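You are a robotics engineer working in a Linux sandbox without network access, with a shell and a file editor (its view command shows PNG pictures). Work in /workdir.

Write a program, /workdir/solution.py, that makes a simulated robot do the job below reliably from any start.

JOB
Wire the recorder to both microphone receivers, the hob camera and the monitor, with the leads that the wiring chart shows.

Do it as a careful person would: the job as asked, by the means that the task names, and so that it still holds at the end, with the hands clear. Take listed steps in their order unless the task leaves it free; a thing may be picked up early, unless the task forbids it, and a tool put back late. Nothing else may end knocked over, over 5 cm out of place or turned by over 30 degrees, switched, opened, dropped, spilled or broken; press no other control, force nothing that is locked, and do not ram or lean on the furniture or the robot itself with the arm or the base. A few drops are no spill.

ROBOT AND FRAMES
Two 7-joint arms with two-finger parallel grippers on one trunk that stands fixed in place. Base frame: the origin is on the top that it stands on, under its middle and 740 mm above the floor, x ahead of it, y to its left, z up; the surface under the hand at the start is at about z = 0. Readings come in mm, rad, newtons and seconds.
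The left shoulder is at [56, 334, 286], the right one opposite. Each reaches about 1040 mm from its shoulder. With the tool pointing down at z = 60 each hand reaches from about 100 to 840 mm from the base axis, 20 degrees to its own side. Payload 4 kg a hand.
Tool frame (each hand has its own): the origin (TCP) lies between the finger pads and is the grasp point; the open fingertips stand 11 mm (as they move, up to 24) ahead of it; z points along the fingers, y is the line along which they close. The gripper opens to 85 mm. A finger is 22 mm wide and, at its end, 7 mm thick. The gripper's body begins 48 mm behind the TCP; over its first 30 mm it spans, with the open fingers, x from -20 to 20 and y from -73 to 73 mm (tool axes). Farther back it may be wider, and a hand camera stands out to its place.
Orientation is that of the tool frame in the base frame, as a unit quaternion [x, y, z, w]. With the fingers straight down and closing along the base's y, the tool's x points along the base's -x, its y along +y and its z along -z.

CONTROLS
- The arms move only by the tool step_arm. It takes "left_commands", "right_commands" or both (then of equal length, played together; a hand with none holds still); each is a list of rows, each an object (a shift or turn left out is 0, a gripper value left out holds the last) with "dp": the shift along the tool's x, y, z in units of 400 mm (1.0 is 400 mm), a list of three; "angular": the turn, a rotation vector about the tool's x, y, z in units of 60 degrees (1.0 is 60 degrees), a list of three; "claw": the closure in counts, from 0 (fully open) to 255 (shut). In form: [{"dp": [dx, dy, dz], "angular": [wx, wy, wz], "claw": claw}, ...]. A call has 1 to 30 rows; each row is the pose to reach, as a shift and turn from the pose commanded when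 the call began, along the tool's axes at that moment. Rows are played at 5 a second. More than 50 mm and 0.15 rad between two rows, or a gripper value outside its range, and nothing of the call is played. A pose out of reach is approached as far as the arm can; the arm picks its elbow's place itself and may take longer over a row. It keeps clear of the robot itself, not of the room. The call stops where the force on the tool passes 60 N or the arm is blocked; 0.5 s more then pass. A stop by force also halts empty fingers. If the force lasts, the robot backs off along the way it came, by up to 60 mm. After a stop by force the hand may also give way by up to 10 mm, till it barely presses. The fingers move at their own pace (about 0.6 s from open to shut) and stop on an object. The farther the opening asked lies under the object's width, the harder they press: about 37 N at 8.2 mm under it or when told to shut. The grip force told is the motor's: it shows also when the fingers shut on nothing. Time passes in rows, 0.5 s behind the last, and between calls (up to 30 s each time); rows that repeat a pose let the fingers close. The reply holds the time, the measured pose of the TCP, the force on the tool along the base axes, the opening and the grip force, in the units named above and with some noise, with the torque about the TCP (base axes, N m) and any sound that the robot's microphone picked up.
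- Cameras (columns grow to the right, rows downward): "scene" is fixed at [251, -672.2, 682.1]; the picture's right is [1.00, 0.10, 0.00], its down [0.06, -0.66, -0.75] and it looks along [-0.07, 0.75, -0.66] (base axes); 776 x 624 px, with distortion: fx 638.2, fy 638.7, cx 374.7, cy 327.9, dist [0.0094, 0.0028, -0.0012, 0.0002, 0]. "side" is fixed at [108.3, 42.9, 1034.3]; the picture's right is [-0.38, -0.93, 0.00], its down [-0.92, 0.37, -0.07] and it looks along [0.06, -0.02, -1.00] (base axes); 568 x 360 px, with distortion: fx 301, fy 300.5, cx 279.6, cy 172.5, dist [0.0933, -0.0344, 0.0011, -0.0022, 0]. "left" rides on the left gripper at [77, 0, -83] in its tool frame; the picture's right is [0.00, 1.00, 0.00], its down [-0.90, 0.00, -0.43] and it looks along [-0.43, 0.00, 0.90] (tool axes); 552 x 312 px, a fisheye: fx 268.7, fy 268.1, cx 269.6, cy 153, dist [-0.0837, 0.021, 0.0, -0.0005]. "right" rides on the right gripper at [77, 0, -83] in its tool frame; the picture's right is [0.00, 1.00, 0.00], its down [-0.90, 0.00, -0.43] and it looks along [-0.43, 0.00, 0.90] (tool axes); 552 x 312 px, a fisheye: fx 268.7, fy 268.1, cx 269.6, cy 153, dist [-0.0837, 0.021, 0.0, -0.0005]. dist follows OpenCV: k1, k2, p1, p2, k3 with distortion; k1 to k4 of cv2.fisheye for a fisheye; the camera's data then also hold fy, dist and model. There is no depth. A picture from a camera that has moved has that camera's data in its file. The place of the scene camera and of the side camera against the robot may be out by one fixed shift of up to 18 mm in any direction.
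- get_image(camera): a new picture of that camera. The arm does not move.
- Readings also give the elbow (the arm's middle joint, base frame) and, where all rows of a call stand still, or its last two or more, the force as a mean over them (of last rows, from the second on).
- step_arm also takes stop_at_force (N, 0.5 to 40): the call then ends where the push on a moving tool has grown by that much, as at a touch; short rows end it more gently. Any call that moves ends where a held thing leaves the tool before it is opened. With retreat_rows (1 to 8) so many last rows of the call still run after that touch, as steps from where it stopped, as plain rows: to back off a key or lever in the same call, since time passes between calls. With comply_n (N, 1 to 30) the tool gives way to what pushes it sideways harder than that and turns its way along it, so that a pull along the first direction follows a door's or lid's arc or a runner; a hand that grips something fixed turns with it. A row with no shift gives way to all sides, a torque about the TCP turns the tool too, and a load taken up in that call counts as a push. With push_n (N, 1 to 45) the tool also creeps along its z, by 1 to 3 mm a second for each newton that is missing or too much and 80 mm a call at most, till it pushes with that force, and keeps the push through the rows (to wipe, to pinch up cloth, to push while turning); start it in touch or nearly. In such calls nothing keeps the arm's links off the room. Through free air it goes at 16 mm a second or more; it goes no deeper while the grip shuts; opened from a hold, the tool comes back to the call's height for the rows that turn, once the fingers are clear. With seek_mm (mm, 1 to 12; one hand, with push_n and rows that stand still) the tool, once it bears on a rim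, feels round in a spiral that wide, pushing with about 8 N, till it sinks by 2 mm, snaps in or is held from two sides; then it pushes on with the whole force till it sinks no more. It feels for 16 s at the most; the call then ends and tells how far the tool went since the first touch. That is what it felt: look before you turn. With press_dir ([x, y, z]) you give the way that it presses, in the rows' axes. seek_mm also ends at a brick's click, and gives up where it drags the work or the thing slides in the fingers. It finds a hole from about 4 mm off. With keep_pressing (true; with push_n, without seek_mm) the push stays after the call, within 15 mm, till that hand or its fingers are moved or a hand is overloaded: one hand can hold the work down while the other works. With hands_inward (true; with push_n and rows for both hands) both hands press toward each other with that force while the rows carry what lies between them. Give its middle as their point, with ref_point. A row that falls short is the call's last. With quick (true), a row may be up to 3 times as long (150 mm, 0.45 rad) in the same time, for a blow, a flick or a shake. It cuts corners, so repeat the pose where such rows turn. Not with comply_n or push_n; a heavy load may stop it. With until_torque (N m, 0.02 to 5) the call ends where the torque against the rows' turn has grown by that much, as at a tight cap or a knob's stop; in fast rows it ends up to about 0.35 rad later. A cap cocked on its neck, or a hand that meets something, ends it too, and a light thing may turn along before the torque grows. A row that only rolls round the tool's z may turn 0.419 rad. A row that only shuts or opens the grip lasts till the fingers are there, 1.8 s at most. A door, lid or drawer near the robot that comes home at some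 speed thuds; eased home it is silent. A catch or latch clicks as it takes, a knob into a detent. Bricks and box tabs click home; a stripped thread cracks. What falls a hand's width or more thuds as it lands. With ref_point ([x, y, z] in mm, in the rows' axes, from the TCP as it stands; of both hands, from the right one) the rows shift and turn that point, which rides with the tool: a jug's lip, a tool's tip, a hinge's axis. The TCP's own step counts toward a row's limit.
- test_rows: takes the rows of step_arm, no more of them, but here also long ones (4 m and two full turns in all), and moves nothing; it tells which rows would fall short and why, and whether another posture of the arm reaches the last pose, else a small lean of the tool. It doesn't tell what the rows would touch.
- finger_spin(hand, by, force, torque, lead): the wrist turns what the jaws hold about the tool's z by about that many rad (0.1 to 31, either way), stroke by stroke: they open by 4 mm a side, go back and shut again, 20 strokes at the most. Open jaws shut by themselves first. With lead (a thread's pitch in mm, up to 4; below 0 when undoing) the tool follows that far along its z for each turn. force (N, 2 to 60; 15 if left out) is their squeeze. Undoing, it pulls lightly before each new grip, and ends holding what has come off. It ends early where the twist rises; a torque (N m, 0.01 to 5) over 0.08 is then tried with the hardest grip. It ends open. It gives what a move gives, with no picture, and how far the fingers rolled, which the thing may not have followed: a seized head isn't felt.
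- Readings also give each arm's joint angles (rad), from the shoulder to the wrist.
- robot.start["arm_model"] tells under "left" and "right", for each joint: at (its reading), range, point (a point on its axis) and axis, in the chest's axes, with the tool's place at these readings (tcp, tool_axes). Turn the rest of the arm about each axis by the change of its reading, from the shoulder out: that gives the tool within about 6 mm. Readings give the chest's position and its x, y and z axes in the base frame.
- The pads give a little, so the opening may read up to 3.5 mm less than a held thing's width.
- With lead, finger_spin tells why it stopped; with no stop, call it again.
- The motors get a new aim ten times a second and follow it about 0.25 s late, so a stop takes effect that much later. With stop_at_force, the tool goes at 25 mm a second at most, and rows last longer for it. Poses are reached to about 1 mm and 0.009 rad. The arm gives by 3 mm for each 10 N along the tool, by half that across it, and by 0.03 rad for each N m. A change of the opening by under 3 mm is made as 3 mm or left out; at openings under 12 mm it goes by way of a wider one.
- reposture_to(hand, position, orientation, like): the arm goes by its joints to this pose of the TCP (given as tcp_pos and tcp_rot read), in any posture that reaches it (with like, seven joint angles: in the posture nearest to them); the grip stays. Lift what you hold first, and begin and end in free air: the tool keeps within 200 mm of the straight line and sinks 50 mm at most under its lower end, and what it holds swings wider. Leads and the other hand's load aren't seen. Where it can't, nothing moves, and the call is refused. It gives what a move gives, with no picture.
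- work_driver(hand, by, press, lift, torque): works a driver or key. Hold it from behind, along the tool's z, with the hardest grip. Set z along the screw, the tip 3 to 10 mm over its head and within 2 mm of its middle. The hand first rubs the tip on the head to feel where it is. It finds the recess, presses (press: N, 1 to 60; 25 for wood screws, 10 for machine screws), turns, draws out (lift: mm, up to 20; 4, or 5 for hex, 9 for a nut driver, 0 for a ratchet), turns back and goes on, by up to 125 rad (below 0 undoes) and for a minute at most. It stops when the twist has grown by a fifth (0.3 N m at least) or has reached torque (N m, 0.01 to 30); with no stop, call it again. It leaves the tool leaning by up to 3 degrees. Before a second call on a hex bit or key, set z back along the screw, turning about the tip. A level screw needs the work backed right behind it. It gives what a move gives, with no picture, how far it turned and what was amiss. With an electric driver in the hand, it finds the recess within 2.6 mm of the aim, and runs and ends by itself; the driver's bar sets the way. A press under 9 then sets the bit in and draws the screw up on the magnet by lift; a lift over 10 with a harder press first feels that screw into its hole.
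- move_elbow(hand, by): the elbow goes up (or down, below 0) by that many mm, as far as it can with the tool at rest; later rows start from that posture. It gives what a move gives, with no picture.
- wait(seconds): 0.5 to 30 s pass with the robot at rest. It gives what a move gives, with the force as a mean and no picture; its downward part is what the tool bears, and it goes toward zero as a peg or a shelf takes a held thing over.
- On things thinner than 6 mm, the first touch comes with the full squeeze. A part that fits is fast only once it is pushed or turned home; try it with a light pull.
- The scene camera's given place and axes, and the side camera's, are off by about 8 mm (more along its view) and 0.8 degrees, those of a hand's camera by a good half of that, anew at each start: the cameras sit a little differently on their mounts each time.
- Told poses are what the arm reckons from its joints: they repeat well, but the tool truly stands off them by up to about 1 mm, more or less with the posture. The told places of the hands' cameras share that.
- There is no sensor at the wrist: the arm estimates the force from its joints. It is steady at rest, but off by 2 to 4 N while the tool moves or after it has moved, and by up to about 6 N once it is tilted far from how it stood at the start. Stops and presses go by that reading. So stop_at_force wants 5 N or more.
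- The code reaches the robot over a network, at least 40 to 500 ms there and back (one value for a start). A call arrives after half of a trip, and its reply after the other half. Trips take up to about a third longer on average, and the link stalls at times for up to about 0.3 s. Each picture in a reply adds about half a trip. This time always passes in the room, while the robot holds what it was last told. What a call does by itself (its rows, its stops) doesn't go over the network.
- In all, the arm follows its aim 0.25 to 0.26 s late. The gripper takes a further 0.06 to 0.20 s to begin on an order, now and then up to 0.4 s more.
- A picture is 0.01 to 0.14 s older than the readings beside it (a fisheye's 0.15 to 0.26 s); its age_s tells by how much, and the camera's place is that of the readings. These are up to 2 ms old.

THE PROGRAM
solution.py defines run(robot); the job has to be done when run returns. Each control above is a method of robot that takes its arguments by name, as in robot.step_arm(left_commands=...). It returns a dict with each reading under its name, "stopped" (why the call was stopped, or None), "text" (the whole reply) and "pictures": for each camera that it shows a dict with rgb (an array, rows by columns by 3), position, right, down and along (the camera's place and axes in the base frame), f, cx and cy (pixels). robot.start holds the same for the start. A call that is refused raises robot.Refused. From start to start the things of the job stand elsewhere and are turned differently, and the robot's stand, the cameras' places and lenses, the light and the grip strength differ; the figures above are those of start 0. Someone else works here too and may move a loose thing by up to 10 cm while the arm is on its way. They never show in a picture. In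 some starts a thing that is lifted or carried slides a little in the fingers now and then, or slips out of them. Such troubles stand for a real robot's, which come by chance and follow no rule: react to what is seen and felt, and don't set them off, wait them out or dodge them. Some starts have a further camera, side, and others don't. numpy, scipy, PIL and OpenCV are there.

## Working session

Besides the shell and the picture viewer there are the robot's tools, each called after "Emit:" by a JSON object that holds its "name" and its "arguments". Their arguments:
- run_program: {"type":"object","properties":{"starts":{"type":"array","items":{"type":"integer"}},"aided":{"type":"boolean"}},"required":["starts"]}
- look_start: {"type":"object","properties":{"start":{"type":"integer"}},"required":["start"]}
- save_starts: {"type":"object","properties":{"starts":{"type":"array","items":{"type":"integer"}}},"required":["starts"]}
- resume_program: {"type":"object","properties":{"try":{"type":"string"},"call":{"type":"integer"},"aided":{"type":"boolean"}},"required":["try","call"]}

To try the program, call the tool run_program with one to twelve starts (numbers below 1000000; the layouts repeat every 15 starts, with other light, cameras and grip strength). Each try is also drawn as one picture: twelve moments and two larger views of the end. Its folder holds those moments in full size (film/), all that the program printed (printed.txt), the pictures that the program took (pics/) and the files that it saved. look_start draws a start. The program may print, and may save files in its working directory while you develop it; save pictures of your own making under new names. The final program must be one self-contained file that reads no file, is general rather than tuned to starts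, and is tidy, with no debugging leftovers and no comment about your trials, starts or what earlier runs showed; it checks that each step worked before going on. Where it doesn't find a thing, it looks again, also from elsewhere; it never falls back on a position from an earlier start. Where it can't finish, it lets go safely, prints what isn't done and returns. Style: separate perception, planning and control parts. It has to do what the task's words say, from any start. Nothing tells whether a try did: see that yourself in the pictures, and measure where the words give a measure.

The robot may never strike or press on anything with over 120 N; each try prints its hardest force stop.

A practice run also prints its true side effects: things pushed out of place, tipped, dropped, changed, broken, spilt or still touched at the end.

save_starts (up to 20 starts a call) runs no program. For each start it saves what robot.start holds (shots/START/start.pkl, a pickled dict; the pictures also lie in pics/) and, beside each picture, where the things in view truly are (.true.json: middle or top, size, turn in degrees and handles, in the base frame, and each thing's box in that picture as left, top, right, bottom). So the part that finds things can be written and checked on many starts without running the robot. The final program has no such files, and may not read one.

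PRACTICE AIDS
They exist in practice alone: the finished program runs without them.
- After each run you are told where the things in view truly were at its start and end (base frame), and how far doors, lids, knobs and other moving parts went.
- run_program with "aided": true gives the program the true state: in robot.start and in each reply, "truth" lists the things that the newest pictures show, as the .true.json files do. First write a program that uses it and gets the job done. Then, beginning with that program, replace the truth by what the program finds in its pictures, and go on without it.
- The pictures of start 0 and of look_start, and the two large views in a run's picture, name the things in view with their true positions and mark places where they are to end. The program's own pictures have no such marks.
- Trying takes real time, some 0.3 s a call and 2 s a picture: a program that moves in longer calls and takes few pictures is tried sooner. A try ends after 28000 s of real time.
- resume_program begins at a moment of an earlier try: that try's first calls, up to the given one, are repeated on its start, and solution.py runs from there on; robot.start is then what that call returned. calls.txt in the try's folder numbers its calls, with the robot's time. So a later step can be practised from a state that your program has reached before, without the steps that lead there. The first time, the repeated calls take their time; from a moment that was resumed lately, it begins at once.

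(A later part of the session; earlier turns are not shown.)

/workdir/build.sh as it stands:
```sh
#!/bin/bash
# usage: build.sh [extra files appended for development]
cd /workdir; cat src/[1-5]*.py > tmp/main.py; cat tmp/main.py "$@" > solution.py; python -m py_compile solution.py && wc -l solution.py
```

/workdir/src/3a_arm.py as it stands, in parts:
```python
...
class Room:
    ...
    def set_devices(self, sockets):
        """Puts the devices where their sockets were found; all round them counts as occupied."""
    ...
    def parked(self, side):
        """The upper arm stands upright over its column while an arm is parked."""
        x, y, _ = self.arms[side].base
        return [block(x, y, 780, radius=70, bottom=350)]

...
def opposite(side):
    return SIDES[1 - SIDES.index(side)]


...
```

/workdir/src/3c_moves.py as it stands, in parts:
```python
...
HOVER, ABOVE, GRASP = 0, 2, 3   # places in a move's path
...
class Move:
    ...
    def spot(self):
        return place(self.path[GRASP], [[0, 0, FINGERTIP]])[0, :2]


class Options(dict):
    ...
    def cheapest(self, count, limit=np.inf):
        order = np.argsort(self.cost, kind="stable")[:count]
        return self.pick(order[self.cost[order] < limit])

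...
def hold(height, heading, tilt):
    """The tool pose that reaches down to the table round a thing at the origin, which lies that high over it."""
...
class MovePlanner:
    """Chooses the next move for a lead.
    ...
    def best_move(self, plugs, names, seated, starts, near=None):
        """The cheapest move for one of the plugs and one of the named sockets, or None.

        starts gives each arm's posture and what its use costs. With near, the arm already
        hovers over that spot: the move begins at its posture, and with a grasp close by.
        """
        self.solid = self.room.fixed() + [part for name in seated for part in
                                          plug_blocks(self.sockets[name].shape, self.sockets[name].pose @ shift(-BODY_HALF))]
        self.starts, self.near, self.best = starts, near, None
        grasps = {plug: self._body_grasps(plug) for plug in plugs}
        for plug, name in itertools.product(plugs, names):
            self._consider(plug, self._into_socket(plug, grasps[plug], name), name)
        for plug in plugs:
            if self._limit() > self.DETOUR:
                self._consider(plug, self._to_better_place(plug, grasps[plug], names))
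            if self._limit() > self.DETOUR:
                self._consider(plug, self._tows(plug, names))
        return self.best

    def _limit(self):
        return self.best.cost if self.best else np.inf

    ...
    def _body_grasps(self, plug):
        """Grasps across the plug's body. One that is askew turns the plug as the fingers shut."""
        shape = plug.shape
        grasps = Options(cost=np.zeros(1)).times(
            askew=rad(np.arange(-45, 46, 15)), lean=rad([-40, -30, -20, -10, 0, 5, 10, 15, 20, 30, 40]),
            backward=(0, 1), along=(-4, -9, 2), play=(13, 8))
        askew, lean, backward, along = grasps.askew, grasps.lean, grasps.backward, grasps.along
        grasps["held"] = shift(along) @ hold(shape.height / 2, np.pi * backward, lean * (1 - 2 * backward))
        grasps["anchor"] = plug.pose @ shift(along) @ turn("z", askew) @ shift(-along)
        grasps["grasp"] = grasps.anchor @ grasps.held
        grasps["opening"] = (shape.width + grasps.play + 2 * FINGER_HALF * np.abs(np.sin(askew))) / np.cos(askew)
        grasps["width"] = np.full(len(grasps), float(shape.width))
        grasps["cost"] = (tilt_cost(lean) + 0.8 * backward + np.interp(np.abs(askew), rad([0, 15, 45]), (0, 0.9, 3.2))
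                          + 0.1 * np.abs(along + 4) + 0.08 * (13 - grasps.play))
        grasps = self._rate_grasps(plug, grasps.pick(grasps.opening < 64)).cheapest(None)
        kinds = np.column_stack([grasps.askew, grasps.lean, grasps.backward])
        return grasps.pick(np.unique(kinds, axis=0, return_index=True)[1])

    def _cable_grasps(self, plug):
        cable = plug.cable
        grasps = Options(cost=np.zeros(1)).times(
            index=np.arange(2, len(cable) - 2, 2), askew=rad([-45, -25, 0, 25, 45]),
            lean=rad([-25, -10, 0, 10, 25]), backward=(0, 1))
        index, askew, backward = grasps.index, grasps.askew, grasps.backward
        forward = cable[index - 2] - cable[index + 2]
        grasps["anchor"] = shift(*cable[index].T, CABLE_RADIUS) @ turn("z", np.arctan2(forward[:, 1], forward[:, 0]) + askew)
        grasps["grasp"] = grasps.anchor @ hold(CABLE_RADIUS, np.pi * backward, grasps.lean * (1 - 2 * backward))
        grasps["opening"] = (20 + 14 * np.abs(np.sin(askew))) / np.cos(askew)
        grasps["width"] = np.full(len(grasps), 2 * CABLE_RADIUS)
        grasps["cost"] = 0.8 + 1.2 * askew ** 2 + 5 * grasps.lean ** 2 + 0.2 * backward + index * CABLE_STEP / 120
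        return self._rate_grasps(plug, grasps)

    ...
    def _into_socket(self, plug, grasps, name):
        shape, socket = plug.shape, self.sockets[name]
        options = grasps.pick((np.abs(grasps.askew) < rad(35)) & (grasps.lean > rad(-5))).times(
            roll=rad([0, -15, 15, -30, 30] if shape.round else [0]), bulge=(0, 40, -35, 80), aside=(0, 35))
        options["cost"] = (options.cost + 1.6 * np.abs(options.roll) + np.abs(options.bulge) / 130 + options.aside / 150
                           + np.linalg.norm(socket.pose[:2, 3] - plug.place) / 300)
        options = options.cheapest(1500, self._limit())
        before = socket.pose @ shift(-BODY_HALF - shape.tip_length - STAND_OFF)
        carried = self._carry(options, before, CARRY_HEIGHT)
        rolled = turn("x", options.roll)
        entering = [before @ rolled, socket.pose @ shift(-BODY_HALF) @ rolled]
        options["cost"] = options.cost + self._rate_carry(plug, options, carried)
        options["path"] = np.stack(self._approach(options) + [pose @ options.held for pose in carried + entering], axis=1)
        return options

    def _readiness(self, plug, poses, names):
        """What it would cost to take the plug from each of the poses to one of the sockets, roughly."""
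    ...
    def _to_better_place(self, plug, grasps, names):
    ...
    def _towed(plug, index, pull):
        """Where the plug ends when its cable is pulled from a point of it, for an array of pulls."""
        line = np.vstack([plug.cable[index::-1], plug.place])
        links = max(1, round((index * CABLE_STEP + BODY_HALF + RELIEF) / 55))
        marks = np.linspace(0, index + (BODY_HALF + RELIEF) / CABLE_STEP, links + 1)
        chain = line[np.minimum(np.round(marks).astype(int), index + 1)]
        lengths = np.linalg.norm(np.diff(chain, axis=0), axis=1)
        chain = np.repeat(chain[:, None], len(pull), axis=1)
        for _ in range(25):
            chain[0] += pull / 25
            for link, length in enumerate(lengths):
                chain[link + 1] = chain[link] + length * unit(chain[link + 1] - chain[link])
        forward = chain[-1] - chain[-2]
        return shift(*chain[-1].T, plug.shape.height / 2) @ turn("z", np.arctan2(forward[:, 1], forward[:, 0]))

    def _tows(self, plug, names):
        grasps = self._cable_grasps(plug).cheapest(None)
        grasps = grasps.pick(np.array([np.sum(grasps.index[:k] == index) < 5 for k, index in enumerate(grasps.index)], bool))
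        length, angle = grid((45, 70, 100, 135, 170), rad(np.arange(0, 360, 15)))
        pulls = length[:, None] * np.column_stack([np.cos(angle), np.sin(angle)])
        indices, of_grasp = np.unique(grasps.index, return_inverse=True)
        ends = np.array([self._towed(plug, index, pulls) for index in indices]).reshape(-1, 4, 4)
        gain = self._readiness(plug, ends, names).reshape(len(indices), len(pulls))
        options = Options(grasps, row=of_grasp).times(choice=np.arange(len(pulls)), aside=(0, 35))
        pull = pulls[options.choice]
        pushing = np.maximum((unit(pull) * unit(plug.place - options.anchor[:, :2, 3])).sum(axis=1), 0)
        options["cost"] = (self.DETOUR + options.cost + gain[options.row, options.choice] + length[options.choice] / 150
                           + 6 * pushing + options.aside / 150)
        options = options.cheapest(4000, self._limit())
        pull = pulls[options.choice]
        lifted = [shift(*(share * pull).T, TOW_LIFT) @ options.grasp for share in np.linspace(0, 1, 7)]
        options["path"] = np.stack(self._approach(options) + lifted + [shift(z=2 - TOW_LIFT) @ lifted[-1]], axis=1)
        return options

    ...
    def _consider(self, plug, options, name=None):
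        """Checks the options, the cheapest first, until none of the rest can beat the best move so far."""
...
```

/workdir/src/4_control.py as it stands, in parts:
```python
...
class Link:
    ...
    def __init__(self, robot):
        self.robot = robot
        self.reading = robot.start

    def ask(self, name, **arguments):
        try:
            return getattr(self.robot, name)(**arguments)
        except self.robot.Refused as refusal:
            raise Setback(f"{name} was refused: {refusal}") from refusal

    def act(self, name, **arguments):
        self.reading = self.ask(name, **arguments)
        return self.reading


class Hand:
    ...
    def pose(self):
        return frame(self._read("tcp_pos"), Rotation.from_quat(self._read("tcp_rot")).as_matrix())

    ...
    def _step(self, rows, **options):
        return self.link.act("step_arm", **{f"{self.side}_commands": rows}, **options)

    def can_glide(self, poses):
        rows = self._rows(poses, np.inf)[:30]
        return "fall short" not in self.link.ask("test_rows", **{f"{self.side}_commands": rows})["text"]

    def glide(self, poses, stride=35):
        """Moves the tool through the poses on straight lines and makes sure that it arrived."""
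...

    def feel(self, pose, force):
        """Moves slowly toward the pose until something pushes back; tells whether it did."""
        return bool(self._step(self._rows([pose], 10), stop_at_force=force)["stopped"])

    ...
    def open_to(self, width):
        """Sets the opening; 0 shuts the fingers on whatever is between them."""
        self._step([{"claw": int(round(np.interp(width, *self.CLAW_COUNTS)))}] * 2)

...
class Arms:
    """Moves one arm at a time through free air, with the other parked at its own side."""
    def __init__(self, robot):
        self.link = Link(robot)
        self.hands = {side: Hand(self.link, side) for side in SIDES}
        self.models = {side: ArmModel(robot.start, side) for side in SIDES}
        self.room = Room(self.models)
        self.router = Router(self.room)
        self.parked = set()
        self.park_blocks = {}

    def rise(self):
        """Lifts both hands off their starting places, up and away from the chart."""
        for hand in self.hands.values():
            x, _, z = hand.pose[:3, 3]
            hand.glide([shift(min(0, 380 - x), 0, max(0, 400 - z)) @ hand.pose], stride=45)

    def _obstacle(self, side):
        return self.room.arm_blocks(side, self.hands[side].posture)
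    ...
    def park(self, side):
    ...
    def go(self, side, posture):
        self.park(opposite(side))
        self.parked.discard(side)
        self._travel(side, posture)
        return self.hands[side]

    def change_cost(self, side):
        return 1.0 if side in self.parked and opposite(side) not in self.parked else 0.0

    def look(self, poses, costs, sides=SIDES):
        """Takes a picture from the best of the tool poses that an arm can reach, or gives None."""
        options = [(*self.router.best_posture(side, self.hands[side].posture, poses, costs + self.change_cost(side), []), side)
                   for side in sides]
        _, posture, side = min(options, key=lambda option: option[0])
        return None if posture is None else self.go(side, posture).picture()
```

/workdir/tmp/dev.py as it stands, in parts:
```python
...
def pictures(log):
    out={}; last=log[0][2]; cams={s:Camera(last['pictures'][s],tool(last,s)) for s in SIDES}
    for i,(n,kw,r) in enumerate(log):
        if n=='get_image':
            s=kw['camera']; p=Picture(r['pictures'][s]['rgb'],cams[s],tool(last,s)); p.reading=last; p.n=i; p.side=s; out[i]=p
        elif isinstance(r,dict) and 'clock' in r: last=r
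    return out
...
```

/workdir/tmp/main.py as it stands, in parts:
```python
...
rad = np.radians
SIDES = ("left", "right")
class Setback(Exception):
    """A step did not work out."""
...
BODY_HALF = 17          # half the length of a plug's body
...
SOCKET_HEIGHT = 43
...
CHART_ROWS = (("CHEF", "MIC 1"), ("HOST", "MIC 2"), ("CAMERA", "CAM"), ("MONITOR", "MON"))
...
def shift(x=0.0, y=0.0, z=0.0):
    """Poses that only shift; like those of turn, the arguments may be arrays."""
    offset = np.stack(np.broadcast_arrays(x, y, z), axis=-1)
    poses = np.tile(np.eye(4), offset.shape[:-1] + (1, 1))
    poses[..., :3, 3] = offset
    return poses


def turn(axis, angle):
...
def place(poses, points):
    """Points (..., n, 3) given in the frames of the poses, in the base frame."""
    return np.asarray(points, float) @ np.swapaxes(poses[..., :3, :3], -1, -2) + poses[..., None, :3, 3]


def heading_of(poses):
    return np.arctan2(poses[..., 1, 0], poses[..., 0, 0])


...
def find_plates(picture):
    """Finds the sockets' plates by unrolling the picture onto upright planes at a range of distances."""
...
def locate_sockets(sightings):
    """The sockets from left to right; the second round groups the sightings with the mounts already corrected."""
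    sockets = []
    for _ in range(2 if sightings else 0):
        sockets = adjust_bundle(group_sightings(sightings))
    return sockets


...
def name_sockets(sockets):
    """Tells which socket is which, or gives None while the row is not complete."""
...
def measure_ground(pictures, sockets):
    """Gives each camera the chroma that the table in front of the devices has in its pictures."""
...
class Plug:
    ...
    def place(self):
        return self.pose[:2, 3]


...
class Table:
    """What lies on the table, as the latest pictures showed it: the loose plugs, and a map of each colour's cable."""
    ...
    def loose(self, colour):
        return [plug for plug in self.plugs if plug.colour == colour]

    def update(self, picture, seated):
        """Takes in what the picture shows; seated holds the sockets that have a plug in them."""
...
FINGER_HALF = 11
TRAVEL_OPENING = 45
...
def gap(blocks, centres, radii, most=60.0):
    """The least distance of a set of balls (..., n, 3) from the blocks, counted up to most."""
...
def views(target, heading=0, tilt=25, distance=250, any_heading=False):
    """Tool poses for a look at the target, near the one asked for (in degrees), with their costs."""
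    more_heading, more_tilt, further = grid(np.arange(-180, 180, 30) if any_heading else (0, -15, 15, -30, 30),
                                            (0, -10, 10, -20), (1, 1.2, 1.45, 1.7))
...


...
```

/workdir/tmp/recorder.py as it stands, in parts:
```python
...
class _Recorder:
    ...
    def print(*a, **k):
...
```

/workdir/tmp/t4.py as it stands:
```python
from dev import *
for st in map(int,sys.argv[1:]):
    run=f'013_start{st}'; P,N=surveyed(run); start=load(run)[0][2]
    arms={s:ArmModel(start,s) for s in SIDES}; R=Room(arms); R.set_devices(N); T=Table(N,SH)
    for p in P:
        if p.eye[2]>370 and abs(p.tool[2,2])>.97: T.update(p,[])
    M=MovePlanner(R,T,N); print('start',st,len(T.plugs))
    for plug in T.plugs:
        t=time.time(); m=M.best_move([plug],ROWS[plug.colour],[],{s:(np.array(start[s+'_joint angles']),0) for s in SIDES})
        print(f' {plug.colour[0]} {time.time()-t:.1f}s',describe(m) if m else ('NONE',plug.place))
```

```bash
cd /workdir
python - <<'E'
s=open('/workdir/src/3c_moves.py').read()
s=s.replace('''backward=(0, 1), along=(-4, -9, 2), play=(13, 8))''','''backward=(0, 1), along=(-4, -9, 2, 9, 31) if shape.round else (-4, -9, 2, 9), play=(13, 8))''')
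s=s.replace('''        grasps["opening"] = (shape.width + grasps.play + 2 * FINGER_HALF * np.abs(np.sin(askew))) / np.cos(askew)
        grasps["width"] = np.full(len(grasps), float(shape.width))
''','''        grasps["width"] = np.where(along > BODY_HALF, shape.tip_width, shape.width)
        grasps["opening"] = (grasps.width + grasps.play + 2 * FINGER_HALF * np.abs(np.sin(askew))) / np.cos(askew)
''')
s=s.replace("+ 0.1 * np.abs(along + 4) +","+ np.minimum(0.1 * np.abs(along + 4), 1.6) +")
s=s.replace("(grasps.lean > rad(-5)))","(grasps.lean > rad(-5)) & (grasps.along < 5))")
s=s.replace("lean=rad([-25, -10, 0, 10, 25]), backward=(0, 1))","lean=rad([-33, -22, -10, 0, 10, 22, 33]), backward=(0, 1))")
s=s.replace('''        """Where the plug ends when its cable is pulled from a point of it, for an array of pulls."""''','''        """The plug's poses after each of the pulls at a point of its cable, and a point a little way along that cable."""''')
s=s.replace('''        return shift(*chain[-1].T, plug.shape.height / 2) @ turn("z", np.arctan2(forward[:, 1], forward[:, 0]))
''','''        poses = shift(*chain[-1].T, plug.shape.height / 2) @ turn("z", np.arctan2(forward[:, 1], forward[:, 0]))
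        return poses, np.column_stack([chain[max(links - 2, 0)], np.full(len(pull), 50)])
''')
s=s.replace('''        ends = np.array([self._towed(plug, index, pulls) for index in indices]).reshape(-1, 4, 4)
        gain = self._readiness(plug, ends, names).reshape(len(indices), len(pulls))
''','''        ends, tails = (np.concatenate(parts) for parts in zip(*(self._towed(plug, index, pulls) for index in indices)))
        second_tow = 11 - gap(self.solid, tails[:, None], 0, most=100) / 15
        gain = np.minimum(self._readiness(plug, ends, names), second_tow).reshape(len(indices), len(pulls))
''')
s=s.replace('''            if self._limit() > self.DETOUR:
                self._consider(plug, self._to_better_place(plug, grasps[plug], names))
            if self._limit() > self.DETOUR:
                self._consider(plug, self._tows(plug, names))
''','''            if self._limit() > self.DETOUR and len(grasps[plug]):
                self._consider(plug, self._to_better_place(plug, grasps[plug], names))
            if self._limit() > self.DETOUR + 1 and len(pinches := self._cable_grasps(plug)):
                self._consider(plug, self._tows(plug, pinches, names))
''')
s=s.replace('''    def _tows(self, plug, names):
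        grasps = self._cable_grasps(plug).cheapest(None)
''','''    def _tows(self, plug, grasps, names):
        grasps = grasps.cheapest(None)
''')
open('/workdir/src/3c_moves.py','w').write(s)

s=open('/workdir/src/4_control.py').read()
s=s.replace('''        self.park_blocks = {}
''','')
s=s.replace('''max(0, 400 - z)) @ hand.pose], stride=45)
''','''max(0, 400 - z)) @ hand.pose], stride=45)
            hand.open_to(TRAVEL_OPENING)
''')
s=s.replace('''    def change_cost(self, side):''','''    def starts(self):
        """Each arm's posture, with what it costs to change over to that arm."""
        return {side: (hand.posture, self.change_cost(side)) for side, hand in self.hands.items()}

    def change_cost(self, side):''')
s=s.replace("poses, costs + self.change_cost(side), []), side)\n                   for side in sides]","poses, costs + self.change_cost(side),\n                                              self.room.parked(opposite(side))), side) for side in sides]")
s=s.replace('''        self.reading = self.ask(name, **arguments)
''','''        self.reading = self.ask(name, **arguments)
        self.snaps += "snap" in str(self.reading.get("heard"))
''').replace('''        self.reading = robot.start
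''','''        self.reading = robot.start
        self.snaps = 0          # how often a plug was heard to go home
''')
s+='''
class Handling:
    """Carries out a move with one hand, which already hovers over its spot."""

    def __init__(self, hand, move):
        self.hand = hand
        self.move = move
        self.path = move.path

    def take(self):
        """Feels its way down to the table, shuts the fingers and makes sure of what they hold."""
        hand, move = self.hand, self.move
        hand.open_to(move.opening)
        if not hand.can_glide(self.path[:GRASP + 1]):
            raise Setback("the hand can't reach the grasp")
        hand.glide(self.path[:ABOVE + 1], stride=25)
        hand.feel(shift(z=-5) @ self.path[GRASP], force=6)
        height = hand.pose[2, 3] - self.path[GRASP][2, 3]
        if height > 4:
            raise Setback(f"the fingers met something {height:.0f} mm over the table")
        hand.glide([shift(z=height + 1.2) @ self.path[GRASP]])
        hand.open_to(0)
        self.path = shift(z=hand.pose[2, 3] - self.path[GRASP][2, 3]) @ self.path
        self.check_hold()

    def check_hold(self):
        if not -2.5 < self.hand.width - self.move.width < 1.8:
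            raise Setback(f"the fingers hold {self.hand.width:.1f} mm instead of {self.move.width:.1f} mm")

    def carry(self, end):
        self.hand.glide(self.path[GRASP + 1:end], stride=22)
        self.check_hold()

    def lay_down(self):
        self.carry(-1)
        self.hand.feel(self.path[-1], force=7)

    def plug_in(self, socket):
        """Brings the plug to the socket's mouth, feels it in and pushes it home; tells whether it snapped."""
        hand, home, inward = self.hand, self.path[-1], socket.pose[:3, 0]
        self.carry(-1)
        hand.picture()
        snaps = hand.link.snaps

        def short():
            return (home[:3, 3] - hand.pose[:3, 3]) @ inward

        hand.feel(shift(*(3 * inward)) @ home, force=7)
        print("   touch", round(short(), 1))
        if hand.link.snaps == snaps and short() > socket.shape.tip_length - 8:
            hand.push(inward, 25, 10, seek_mm=5)
            print("   seek", round(short(), 1), (hand.pose[:3, 3] - home[:3, 3]).round(1), hand.link.snaps - snaps)
        if hand.link.snaps == snaps and short() < socket.shape.tip_length - 2:
            hand.push(inward, 28, 10)
            print("   push", round(short(), 1), (hand.pose[:3, 3] - home[:3, 3]).round(1), hand.link.snaps - snaps)
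        self.ease(inward)
        print("   eased", (hand.pose[:3, 3] - home[:3, 3]).round(1), hand.force)
        if hand.link.snaps == snaps and short() > 2:
            raise Setback(f"the plug stopped {short():.0f} mm short of home")

    def ease(self, inward):
        """Takes back the push, so that the hand doesn't spring forward when it lets go."""
        for _ in range(4):
            push = -self.hand.force @ inward
            if push < 7:
                break
            self.hand.nudge(-inward * 0.2 * (push - 3))

    def let_go(self):
        self.hand.open_to(self.move.width + 12)

    def withdraw(self):
        """Lifts the open hand clear: first straight up, then also away from the devices."""
        clear = shift(z=25) @ self.hand.pose
        self.hand.glide([clear, shift(-15 if self.move.socket else 0, 0, max(125 - clear[2, 3], 25)) @ clear])

'''
s=s.replace('''    def feel(self, pose, force):''','''    def nudge(self, offset):
        """Shifts the pose that the tool aims at, whatever holds the tool back."""
        self._step([{"dp": (self.pose[:3, :3].T @ offset / 400).tolist()}] * 3)

    def feel(self, pose, force):''')
open('/workdir/src/4_control.py','w').write(s)
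E
cat > src/5_job.py <<'E'

# ======================================================================================
# The job
# ======================================================================================

class Survey:
    """Finds and names the sockets, calibrates the hand cameras on them and reads the chart."""

    def __init__(self, arms):
        self.arms = arms
        self.pictures = []
        self.sightings = []

    def _look(self, side, target, heading, distance):
        picture = self.arms.look(*views(target, heading, 35, distance), sides=(side,))
        if picture:
            self.pictures.append(picture)
            self.sightings += find_plates(picture)

    def find_sockets(self):
        for side, y, distance in (("right", -170, 300), ("left", 170, 300), ("left", 500, 300), ("right", -500, 300),
                                  ("right", -80, 240), ("right", 120, 240), ("left", 350, 240), ("left", 650, 240)):
            self._look(side, (320, y, SOCKET_HEIGHT), 0, distance)
            sockets = name_sockets(locate_sockets(self.sightings))
            if sockets:
                self.arms.room.set_devices(sockets)
                return sockets
        raise Setback("the sockets were not all found")

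    def calibrate(self, side, sockets):
        """Looks at the sockets within the arm's reach from both sides and from the front."""
        base = self.arms.models[side].base
        places = np.array([socket.pose[:3, 3] for socket in sockets.values()])
        middle = places.mean(axis=0)
        middle[1] = np.clip((middle[1] + base[1]) / 2, places[:, 1].min() + 100, places[:, 1].max() - 100)
        for heading, distance in ((35, 230), (0, 210), (-35, 230))[::1 if side == "left" else -1]:
            self._look(side, middle, heading, distance)

    def read_chart(self, sockets):
        x, y, _ = sockets["CAM"].pose[:3, 3]
        for beside, distance in ((0, 450), (150, 430), (-150, 430), (0, 560)):
            picture = self.arms.look(*views((x + 280, y + beside, 200), 0, 65, distance))
            colours = picture and read_chart(picture)
            if colours:
                return dict(zip(colours, CHART_ROWS))
        raise Setback("the wiring chart could not be read")

    def run(self):
        """Gives the sockets by name, and the names of each lead's two sockets by its colour."""
        sockets = self.find_sockets()
        self.calibrate("left", sockets)
        leads = self.read_chart(sockets)
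        self.calibrate("right", sockets)
        sockets = name_sockets(locate_sockets(self.sightings)) or sockets
        self.arms.room.set_devices(sockets)
        measure_ground(self.pictures, sockets)
        return sockets, leads


class Wiring:
    """Plugs in one lead after the other, looking at the table anew before every move."""
    MOVES_FOR_A_LEAD = 12

    def __init__(self, arms, sockets, leads):
        self.arms = arms
        self.sockets = sockets
        self.leads = leads
        self.table = Table(sockets, {colour: sockets[names[0]].shape for colour, names in leads.items()})
        self.planner = MovePlanner(arms.room, self.table, sockets)
        self.seated = set()

    def open_sockets(self, colour):
        return [name for name in self.leads[colour] if name not in self.seated]

    def take_in(self, picture):
        return self.table.update(picture, [self.sockets[name] for name in self.seated])

    def find_plugs(self, colour):
        """Looks down on the table where the lead's plugs were last seen, and then from elsewhere."""
        known = [plug.place[1] for plug in self.table.loose(colour)]
        y = np.mean(known or [self.sockets[self.leads[colour][1]].pose[1, 3]])
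        found = []
        for x, beside in ((190, 0), (190, 200), (190, -200), (110, 0), (260, 0), (190, 400), (190, -400)):
            picture = self.arms.look(*views((self.table.front - 320 + x, y + beside, 0), 0, 0, 400))
            found += self.take_in(picture) if picture else []
            plugs = [plug for plug in self.table.loose(colour) if plug in found]
            if len(plugs) >= len(self.open_sockets(colour)):
                break
        if not plugs:
            raise Setback(f"no loose {colour} plug was found")
        return plugs

    def plan(self, colour):
        """Chooses a move, brings the hand over its spot, and settles the move from a close look."""
        names = self.open_sockets(colour)
        move = self.planner.best_move(self.find_plugs(colour), names, self.seated, self.arms.starts())
        if move is None:
            raise Setback(f"no way to take a {colour} plug")
        print("plan", describe(move))
        hand = self.arms.go(move.side, move.posture)
        self.take_in(hand.picture())
        plugs = [plug for plug in self.table.loose(colour) if np.linalg.norm(plug.place - move.plug.place) < 25]
        settled = self.planner.best_move(plugs, names, self.seated, {move.side: (hand.posture, 0)}, near=move.spot)
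        if settled is None or settled.cost > move.cost + 2.5:
            self.planner.failed.append(move.path[GRASP])
            raise Setback("the close look showed things otherwise")
        print("  ->", describe(settled))
        return settled

    def carry_out(self, move):
        handling = Handling(self.arms.hands[move.side], move)
        try:
            handling.take()
            if move.socket:
                handling.plug_in(self.sockets[move.socket])
                self.seated.add(move.socket)
                self.table.plugs.remove(move.plug)
            else:
                handling.lay_down()
        except Setback:
            self.planner.failed.append(move.path[GRASP])
            raise
        finally:
            handling.let_go()
            handling.withdraw()
            handling.hand.picture()

    def wire(self, colour):
        for _ in range(self.MOVES_FOR_A_LEAD):
            if not self.open_sockets(colour):
                return
            try:
                self.carry_out(self.plan(colour))
            except Setback as setback:
                print(f"{colour} lead: {setback}")

    def run(self):
        first, second, *rest = self.leads
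        self.find_plugs(first)
        self.find_plugs(second)
        receivers = sorted((first, second), key=lambda colour: -max((plug.place[0] for plug in self.table.loose(colour)), default=0))
        for colour in receivers + rest:
            self.wire(colour)


def run(robot):
    arms = Arms(robot)
    arms.rise()
    sockets, leads = Survey(arms).run()
    wiring = Wiring(arms, sockets, leads)
    wiring.run()
    for side in SIDES:
        arms.park(side)
    print("Not plugged in:", sorted(set(sockets) - wiring.seated))
E
cat > tmp/describe.py <<'E'


def describe(m):
    if m is None: return 'NONE'
    g=m.path[GRASP]; e=m.path[-1]; hd=lambda T:np.degrees(np.arctan2(-T[0,1],T[1,1])+0)
    return f"{m.cost:.1f} {m.side[0]} {m.plug.colour} {'cable' if m.width<6 else 'pin' if m.width<7 else 'body'} plug{m.plug.place.round()} h{np.degrees(heading_of(m.plug.pose)):.0f} spot{m.spot.round()} hand{hd(g):.0f} tilt{np.degrees(np.arcsin(-g[2,0])):.0f} open{m.opening:.0f} -> {m.socket or e[:2,3].round()} h{hd(e):.0f}"
E
./build.sh tmp/describe.py tmp/recorder.py; cd tmp; python t4.py 6 12 14 | grep -v "^ . 0\.[0-4]s [0-3]"
```

```text
1690 solution.py
start 6 6
 b 1.4s 8.4 left cable plug[289. 399.] h-108 spot[305. 454.] hand-98 tilt0 open20 -> [185. 574.] h-98 q[-0.5  0.2  0.   2.3 -0.   0.6 -1. ]
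 y 1.0s ('NONE', array([290.31, 270.45]))
start 12 8
 b 0.6s 4.1 right body plug[265.  94.] h-118 spot[267.  97.] hand-148 tilt0 open45 -> MIC 2 h0 q[ 1.1  0.6 -0.   1.7  0.   0.9 -0.6]
 y 0.6s 19.7 left cable plug[ 298. -106.] h110 spot[ 291. -368.] hand-19 tilt10 open20 -> [ 243. -378.] h-19 q[ 1.2  1.3 -0.9  0.5  1.   1.5  1.9]
start 14 8
 r 0.7s 4.1 right body plug[276. 112.] h-91 spot[276. 118.] hand-91 tilt20 open23 -> MIC 1 h-0 q[1.2 0.9 0.  1.1 0.1 1.5 0.3]
 b 1.6s 10.1 left body plug[295. -32.] h-110 spot[288. -57.] hand55 tilt30 open26 -> [198. -29.] h90 q[1.4 0.8 0.  1.4 0.4 1.3 0.7]
 y 1.3s 11.7 left cable plug[ 291. -133.] h81 spot[ 275. -274.] hand-45 tilt22 open42 -> [ 104. -224.] h-45 q[ 1.   0.8 -0.6  1.5  1.   0.8  1.9]
 g 2.0s 7.0 left cable plug[105. -18.] h67 spot[ 78. -90.] hand69 tilt0 open20 -> [  78. -160.] h69 q[ 1.5  0.5 -0.   1.9  0.   0.8  0.4]
```

Emit:
{"name": "run_program", "arguments": {"starts": [0]}}

```text
start 0: the program ran to its end; ended at 531 s after 297 calls; force stops 0; side effects: none; picture: runs/014_start0/film.png
truly, at the start (base frame, mm): blue lead middle [192.0, 317.0, 4.0]; blue jack plug middle [234.0, 172.0, 8.0], turned -178.0 degrees; blue jack plug middle [192.0, 154.0, 8.0], turned -175.0 degrees; red lead middle [153.0, 249.0, 3.0]; red jack plug middle [109.0, 97.0, 8.0], turned 155.0 degrees; red jack plug middle [66.0, 118.0, 8.0], turned 156.0 degrees; yellow lead middle [224.0, -139.0, 5.0]; yellow video plug middle [254.0, 4.0, 6.0], turned 0.0 degrees; yellow video plug middle [206.0, 9.0, 6.0], turned -7.0 degrees; green lead middle [191.0, -208.0, 3.0]; green video plug middle [120.0, -81.0, 6.0], turned 38.0 degrees; green video plug middle [87.0, -103.0, 6.0], turned 35.0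 degrees; wiring chart middle [614.0, -50.0, 178.0], turned -94.0 degrees
truly, at the end (base frame, mm): blue lead middle [245.0, 224.0, 20.0]; blue jack plug middle [313.0, 39.0, 42.0], turned -90.0 degrees; blue jack plug middle [313.0, 345.0, 42.0], turned -90.0 degrees; red lead middle [162.0, 158.0, 20.0]; red jack plug middle [313.0, 225.0, 42.0], turned -90.0 degrees; red jack plug middle [313.0, 87.0, 42.0], turned -90.0 degrees; yellow lead middle [169.0, -216.0, 12.0]; yellow video plug middle [302.0, -310.0, 43.0], turned -90.0 degrees; yellow video plug middle [281.0, -59.0, 6.0], turned -39.0 degrees; green lead middle [160.0, -122.0, 23.0]; green video plug middle [302.0, -185.0, 43.0], turned -90.0 degrees; green video plug middle [302.0, -57.0, 43.0], turned -91.0 degrees; press handle middle [380.0, 710.0, 12.0], turned -90.0 degrees; press spindle middle [380.0, 870.0, 56.0], turned -90.0 degrees
d [ 3.2 -1.3 -1.7] [-11.2  -6.7   4.4]
[111] blue lead: the right hand did not arrive (8 mm short)
[116] plan 1.3 r red body plug[113. 106.] h-114 spot[114. 109.] hand-114 tilt10 open28 -> MIC 1 h0
[121]   -> 1.1 r red body plug[112. 103.] h-114 spot[113. 107.] hand-114 tilt5 open28 -> CHEF h0
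[131]    touch 11.6
[132]    push -4.4 [ 4.4 -0.3 -0.7] 1
[136]    eased [ 4.2 -0.4 -1.2] [-11.1  -6.3   2.7]
[138] red lead: the right hand did not arrive (7 mm short)
[141] plan 2.1 r red body plug[ 80. 146.] h-104 spot[ 81. 150.] hand-104 tilt0 open28 -> MIC 1 h0
[147]   -> 1.4 r red body plug[ 79. 144.] h-104 spot[ 80. 148.] hand-104 tilt0 open28 -> MIC 1 h0
[157]    touch 20.0
[158]    push -2.8 [ 2.8 -0.2 -0.7] 1
[162]    eased [ 2.7 -0.2 -1.2] [-8.5 -2.1  2.2]
[164] red lead: the right hand did not arrive (5 mm short)
[167] plan 1.6 r yellow body plug[206.   7.] h85 spot[206.   3.] hand85 tilt5 open34 -> CAM h0
[171]   -> 0.5 r yellow body plug[205.  10.] h85 spot[205.   6.] hand85 tilt5 open34 -> CAM h0
[181]    touch 4.1
[182]    seek -0.6 [0.6 0.2 3.2] 0
[183]    push -1.6 [ 1.6 -0.1  3.9] 0
[187]    eased [1.  0.2 3.3] [-6.9 -0.8  2.7]
[202] plan 7.1 l yellow cable plug[256.   4.] h95 spot[259. -82.] hand52 tilt0 open29 -> [ 188. -153.] h52
[206]   -> 6.7 l yellow cable plug[256.   4.] h95 spot[257. -82.] hand53 tilt0 open29 -> [ 187. -153.] h53
[222] plan 4.8 l yellow body plug[294. -62.] h51 spot[289. -69.] hand36 tilt10 open41 -> CAMERA h0
[225]   -> 4.3 l yellow body plug[293. -61.] h52 spot[288. -67.] hand37 tilt10 open41 -> CAMERA h0
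[235]    touch 9.7
[236]    seek 4.1 [-4.1  0.9  1.9] 0
[237]    push -0.3 [0.3 0.3 2.2] 1
[241]    eased [-0.1  0.2  1.4] [-12.5   4.9   3.9]
[243] yellow lead: the left hand did not arrive (9 mm short)
[247] plan 1.3 l green body plug[116. -64.] h113 spot[118. -68.] hand113 tilt10 open34 -> MON h0
[252]   -> 0.8 l green body plug[115. -63.] h113 spot[117. -67.] hand113 tilt10 open34 -> MONITOR h0
[262]    touch 8.7
[263]    seek -1.7 [ 1.7 -0.4  1.9] 0
[264]    push -3.6 [ 3.6 -0.3  1.8] 1
[268]    eased [ 3.2 -0.3  1.4] [-12.    5.6   3.4]
[270] green lead: the left hand did not arrive (8 mm short)
[273] plan 1.7 l green body plug[  50. -100.] h111 spot[  52. -103.] hand111 tilt10 open34 -> MON h0
[278]   -> 1.0 l green body plug[ 49. -98.] h111 spot[  50. -101.] hand111 tilt10 open34 -> MON h0
[288]    touch 5.5
[289]    seek -1.8 [1.8 0.7 1. ] 1
[289]    eased [1.8 0.7 1. ] [-2.4  0.3 -0.6]
[297] Not plugged in: []
```

```bash
cd /workdir && ls && wc -l src/*.py && cat src/1_geometry.py
```

```text
__pycache__
build.sh
pics
runs
shots
solution.py
src
start0
tmp
  138 src/1_geometry.py
  261 src/2_perception.py
  185 src/2b_plugs.py
  295 src/3a_arm.py
   14 src/3b_views.py
  349 src/3c_moves.py
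  251 src/4_control.py
  154 src/5_job.py
 1647 total
"""Wires the recorder to both microphone receivers, the hob camera and the monitor.

Parts, in order: knowledge of the equipment, geometry, perception, planning, control, the job.
Lengths are in mm, angles in rad, and poses are 4 x 4 matrices in the base frame.
"""
import copy
import itertools
from dataclasses import dataclass, field

import cv2
import numpy as np
from scipy import ndimage, optimize
from scipy.sparse import csgraph
from scipy.spatial.transform import Rotation

rad = np.radians
SIDES = ("left", "right")


class Setback(Exception):
    """A step did not work out."""


# ======================================================================================
# The equipment
# ======================================================================================

@dataclass(frozen=True)
class PlugShape:
    """A kind of plug. Its frame lies in the middle of its body, with x toward the tip."""
    name: str
    width: float
    height: float
    tip_length: float
    tip_width: float
    round: bool


JACK = PlugShape("jack", 15, 15, 30, 6.4, True)
VIDEO = PlugShape("video", 21, 12, 9, 14, False)
BODY_HALF = 17          # half the length of a plug's body
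RELIEF = 10             # length of the black sleeve behind the body
CABLE_RADIUS = 2.3
SOCKET_HEIGHT = 43
SOCKET_PITCH = 48       # on the recorder
PLATE = (26.5, 18.5)    # the light plate round a socket

RECORDER_SOCKETS = (("MIC 1", JACK), ("MIC 2", JACK), ("CAM", VIDEO), ("MON", VIDEO))
CHART_ROWS = (("CHEF", "MIC 1"), ("HOST", "MIC 2"), ("CAMERA", "CAM"), ("MONITOR", "MON"))

# Boxes round the devices: depth from, depth to, half width, top; measured from their sockets.
DEVICE_BOXES = {
    "recorder": ((0, 130, 104, 76), (22, 130, 104, 84)),
    "CHEF": ((0, 115, 41, 79), (55, 115, 41, 97), (75, 140, 58, 160)),
    "HOST": ((0, 115, 41, 79), (55, 115, 41, 97), (75, 140, 58, 160)),
    "CAMERA": ((0, 110, 45, 91), (22, 60, 45, 123), (15, 90, 85, 78)),
    "MONITOR": ((0, 90, 46, 81), (26, 90, 68, 125), (36, 90, 68, 176)),
}

# Colours as (log red/green, log blue/green) against a neutral ground.
COLOURS = {"red": (1.25, 0.05), "blue": (-0.35, 0.7), "yellow": (0.33, -1.2), "green": (-0.6, -0.42)}


# ======================================================================================
# Geometry
# ======================================================================================

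def unit(vectors):
    return vectors / np.linalg.norm(vectors, axis=-1, keepdims=True)


def wrap(angle):
    return (angle + np.pi) % (2 * np.pi) - np.pi


def grid(*ranges):
    """Every combination of the values, as one flat array for each range."""
    return [values.ravel() for values in np.meshgrid(*ranges, indexing="ij")]


def frame(position, axes):
    pose = np.eye(4)
    pose[:3, :3], pose[:3, 3] = axes, position
    return pose


def shift(x=0.0, y=0.0, z=0.0):
    """Poses that only shift; like those of turn, the arguments may be arrays."""
    offset = np.stack(np.broadcast_arrays(x, y, z), axis=-1)
    poses = np.tile(np.eye(4), offset.shape[:-1] + (1, 1))
    poses[..., :3, 3] = offset
    return poses


def turn(axis, angle):
    i, j = {"x": (1, 2), "y": (2, 0), "z": (0, 1)}[axis]
    poses = np.tile(np.eye(4), np.shape(angle) + (1, 1))
    poses[..., i, i] = poses[..., j, j] = np.cos(angle)
    poses[..., j, i] = np.sin(angle)
    poses[..., i, j] = -np.sin(angle)
    return poses


def pointing_down(heading, tilt):
    """The tool's turn with its camera behind it and its fingers tilted toward the heading."""
    return turn("z", heading) @ turn("y", np.pi - tilt)


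def inverse(poses):
    return np.linalg.inv(poses)


def place(poses, points):
    """Points (..., n, 3) given in the frames of the poses, in the base frame."""
    return np.asarray(points, float) @ np.swapaxes(poses[..., :3, :3], -1, -2) + poses[..., None, :3, 3]


def heading_of(poses):
    return np.arctan2(poses[..., 1, 0], poses[..., 0, 0])


def small_move(values):
    """The pose for a shift and a rotation vector."""
    return frame(values[:3], Rotation.from_rotvec(values[3:]).as_matrix())


def separation(first, second):
    """The distance and the angle between two poses."""
    step = inverse(first) @ second
    return np.linalg.norm(step[:3, 3]), Rotation.from_matrix(step[:3, :3]).magnitude()


def blend(first, second, share):
    """The pose that lies the given share of the way between two poses."""
    step = inverse(first) @ second
    spin = Rotation.from_matrix(step[:3, :3]).as_rotvec()
    return first @ small_move(share * np.r_[step[:3, 3], spin])
```

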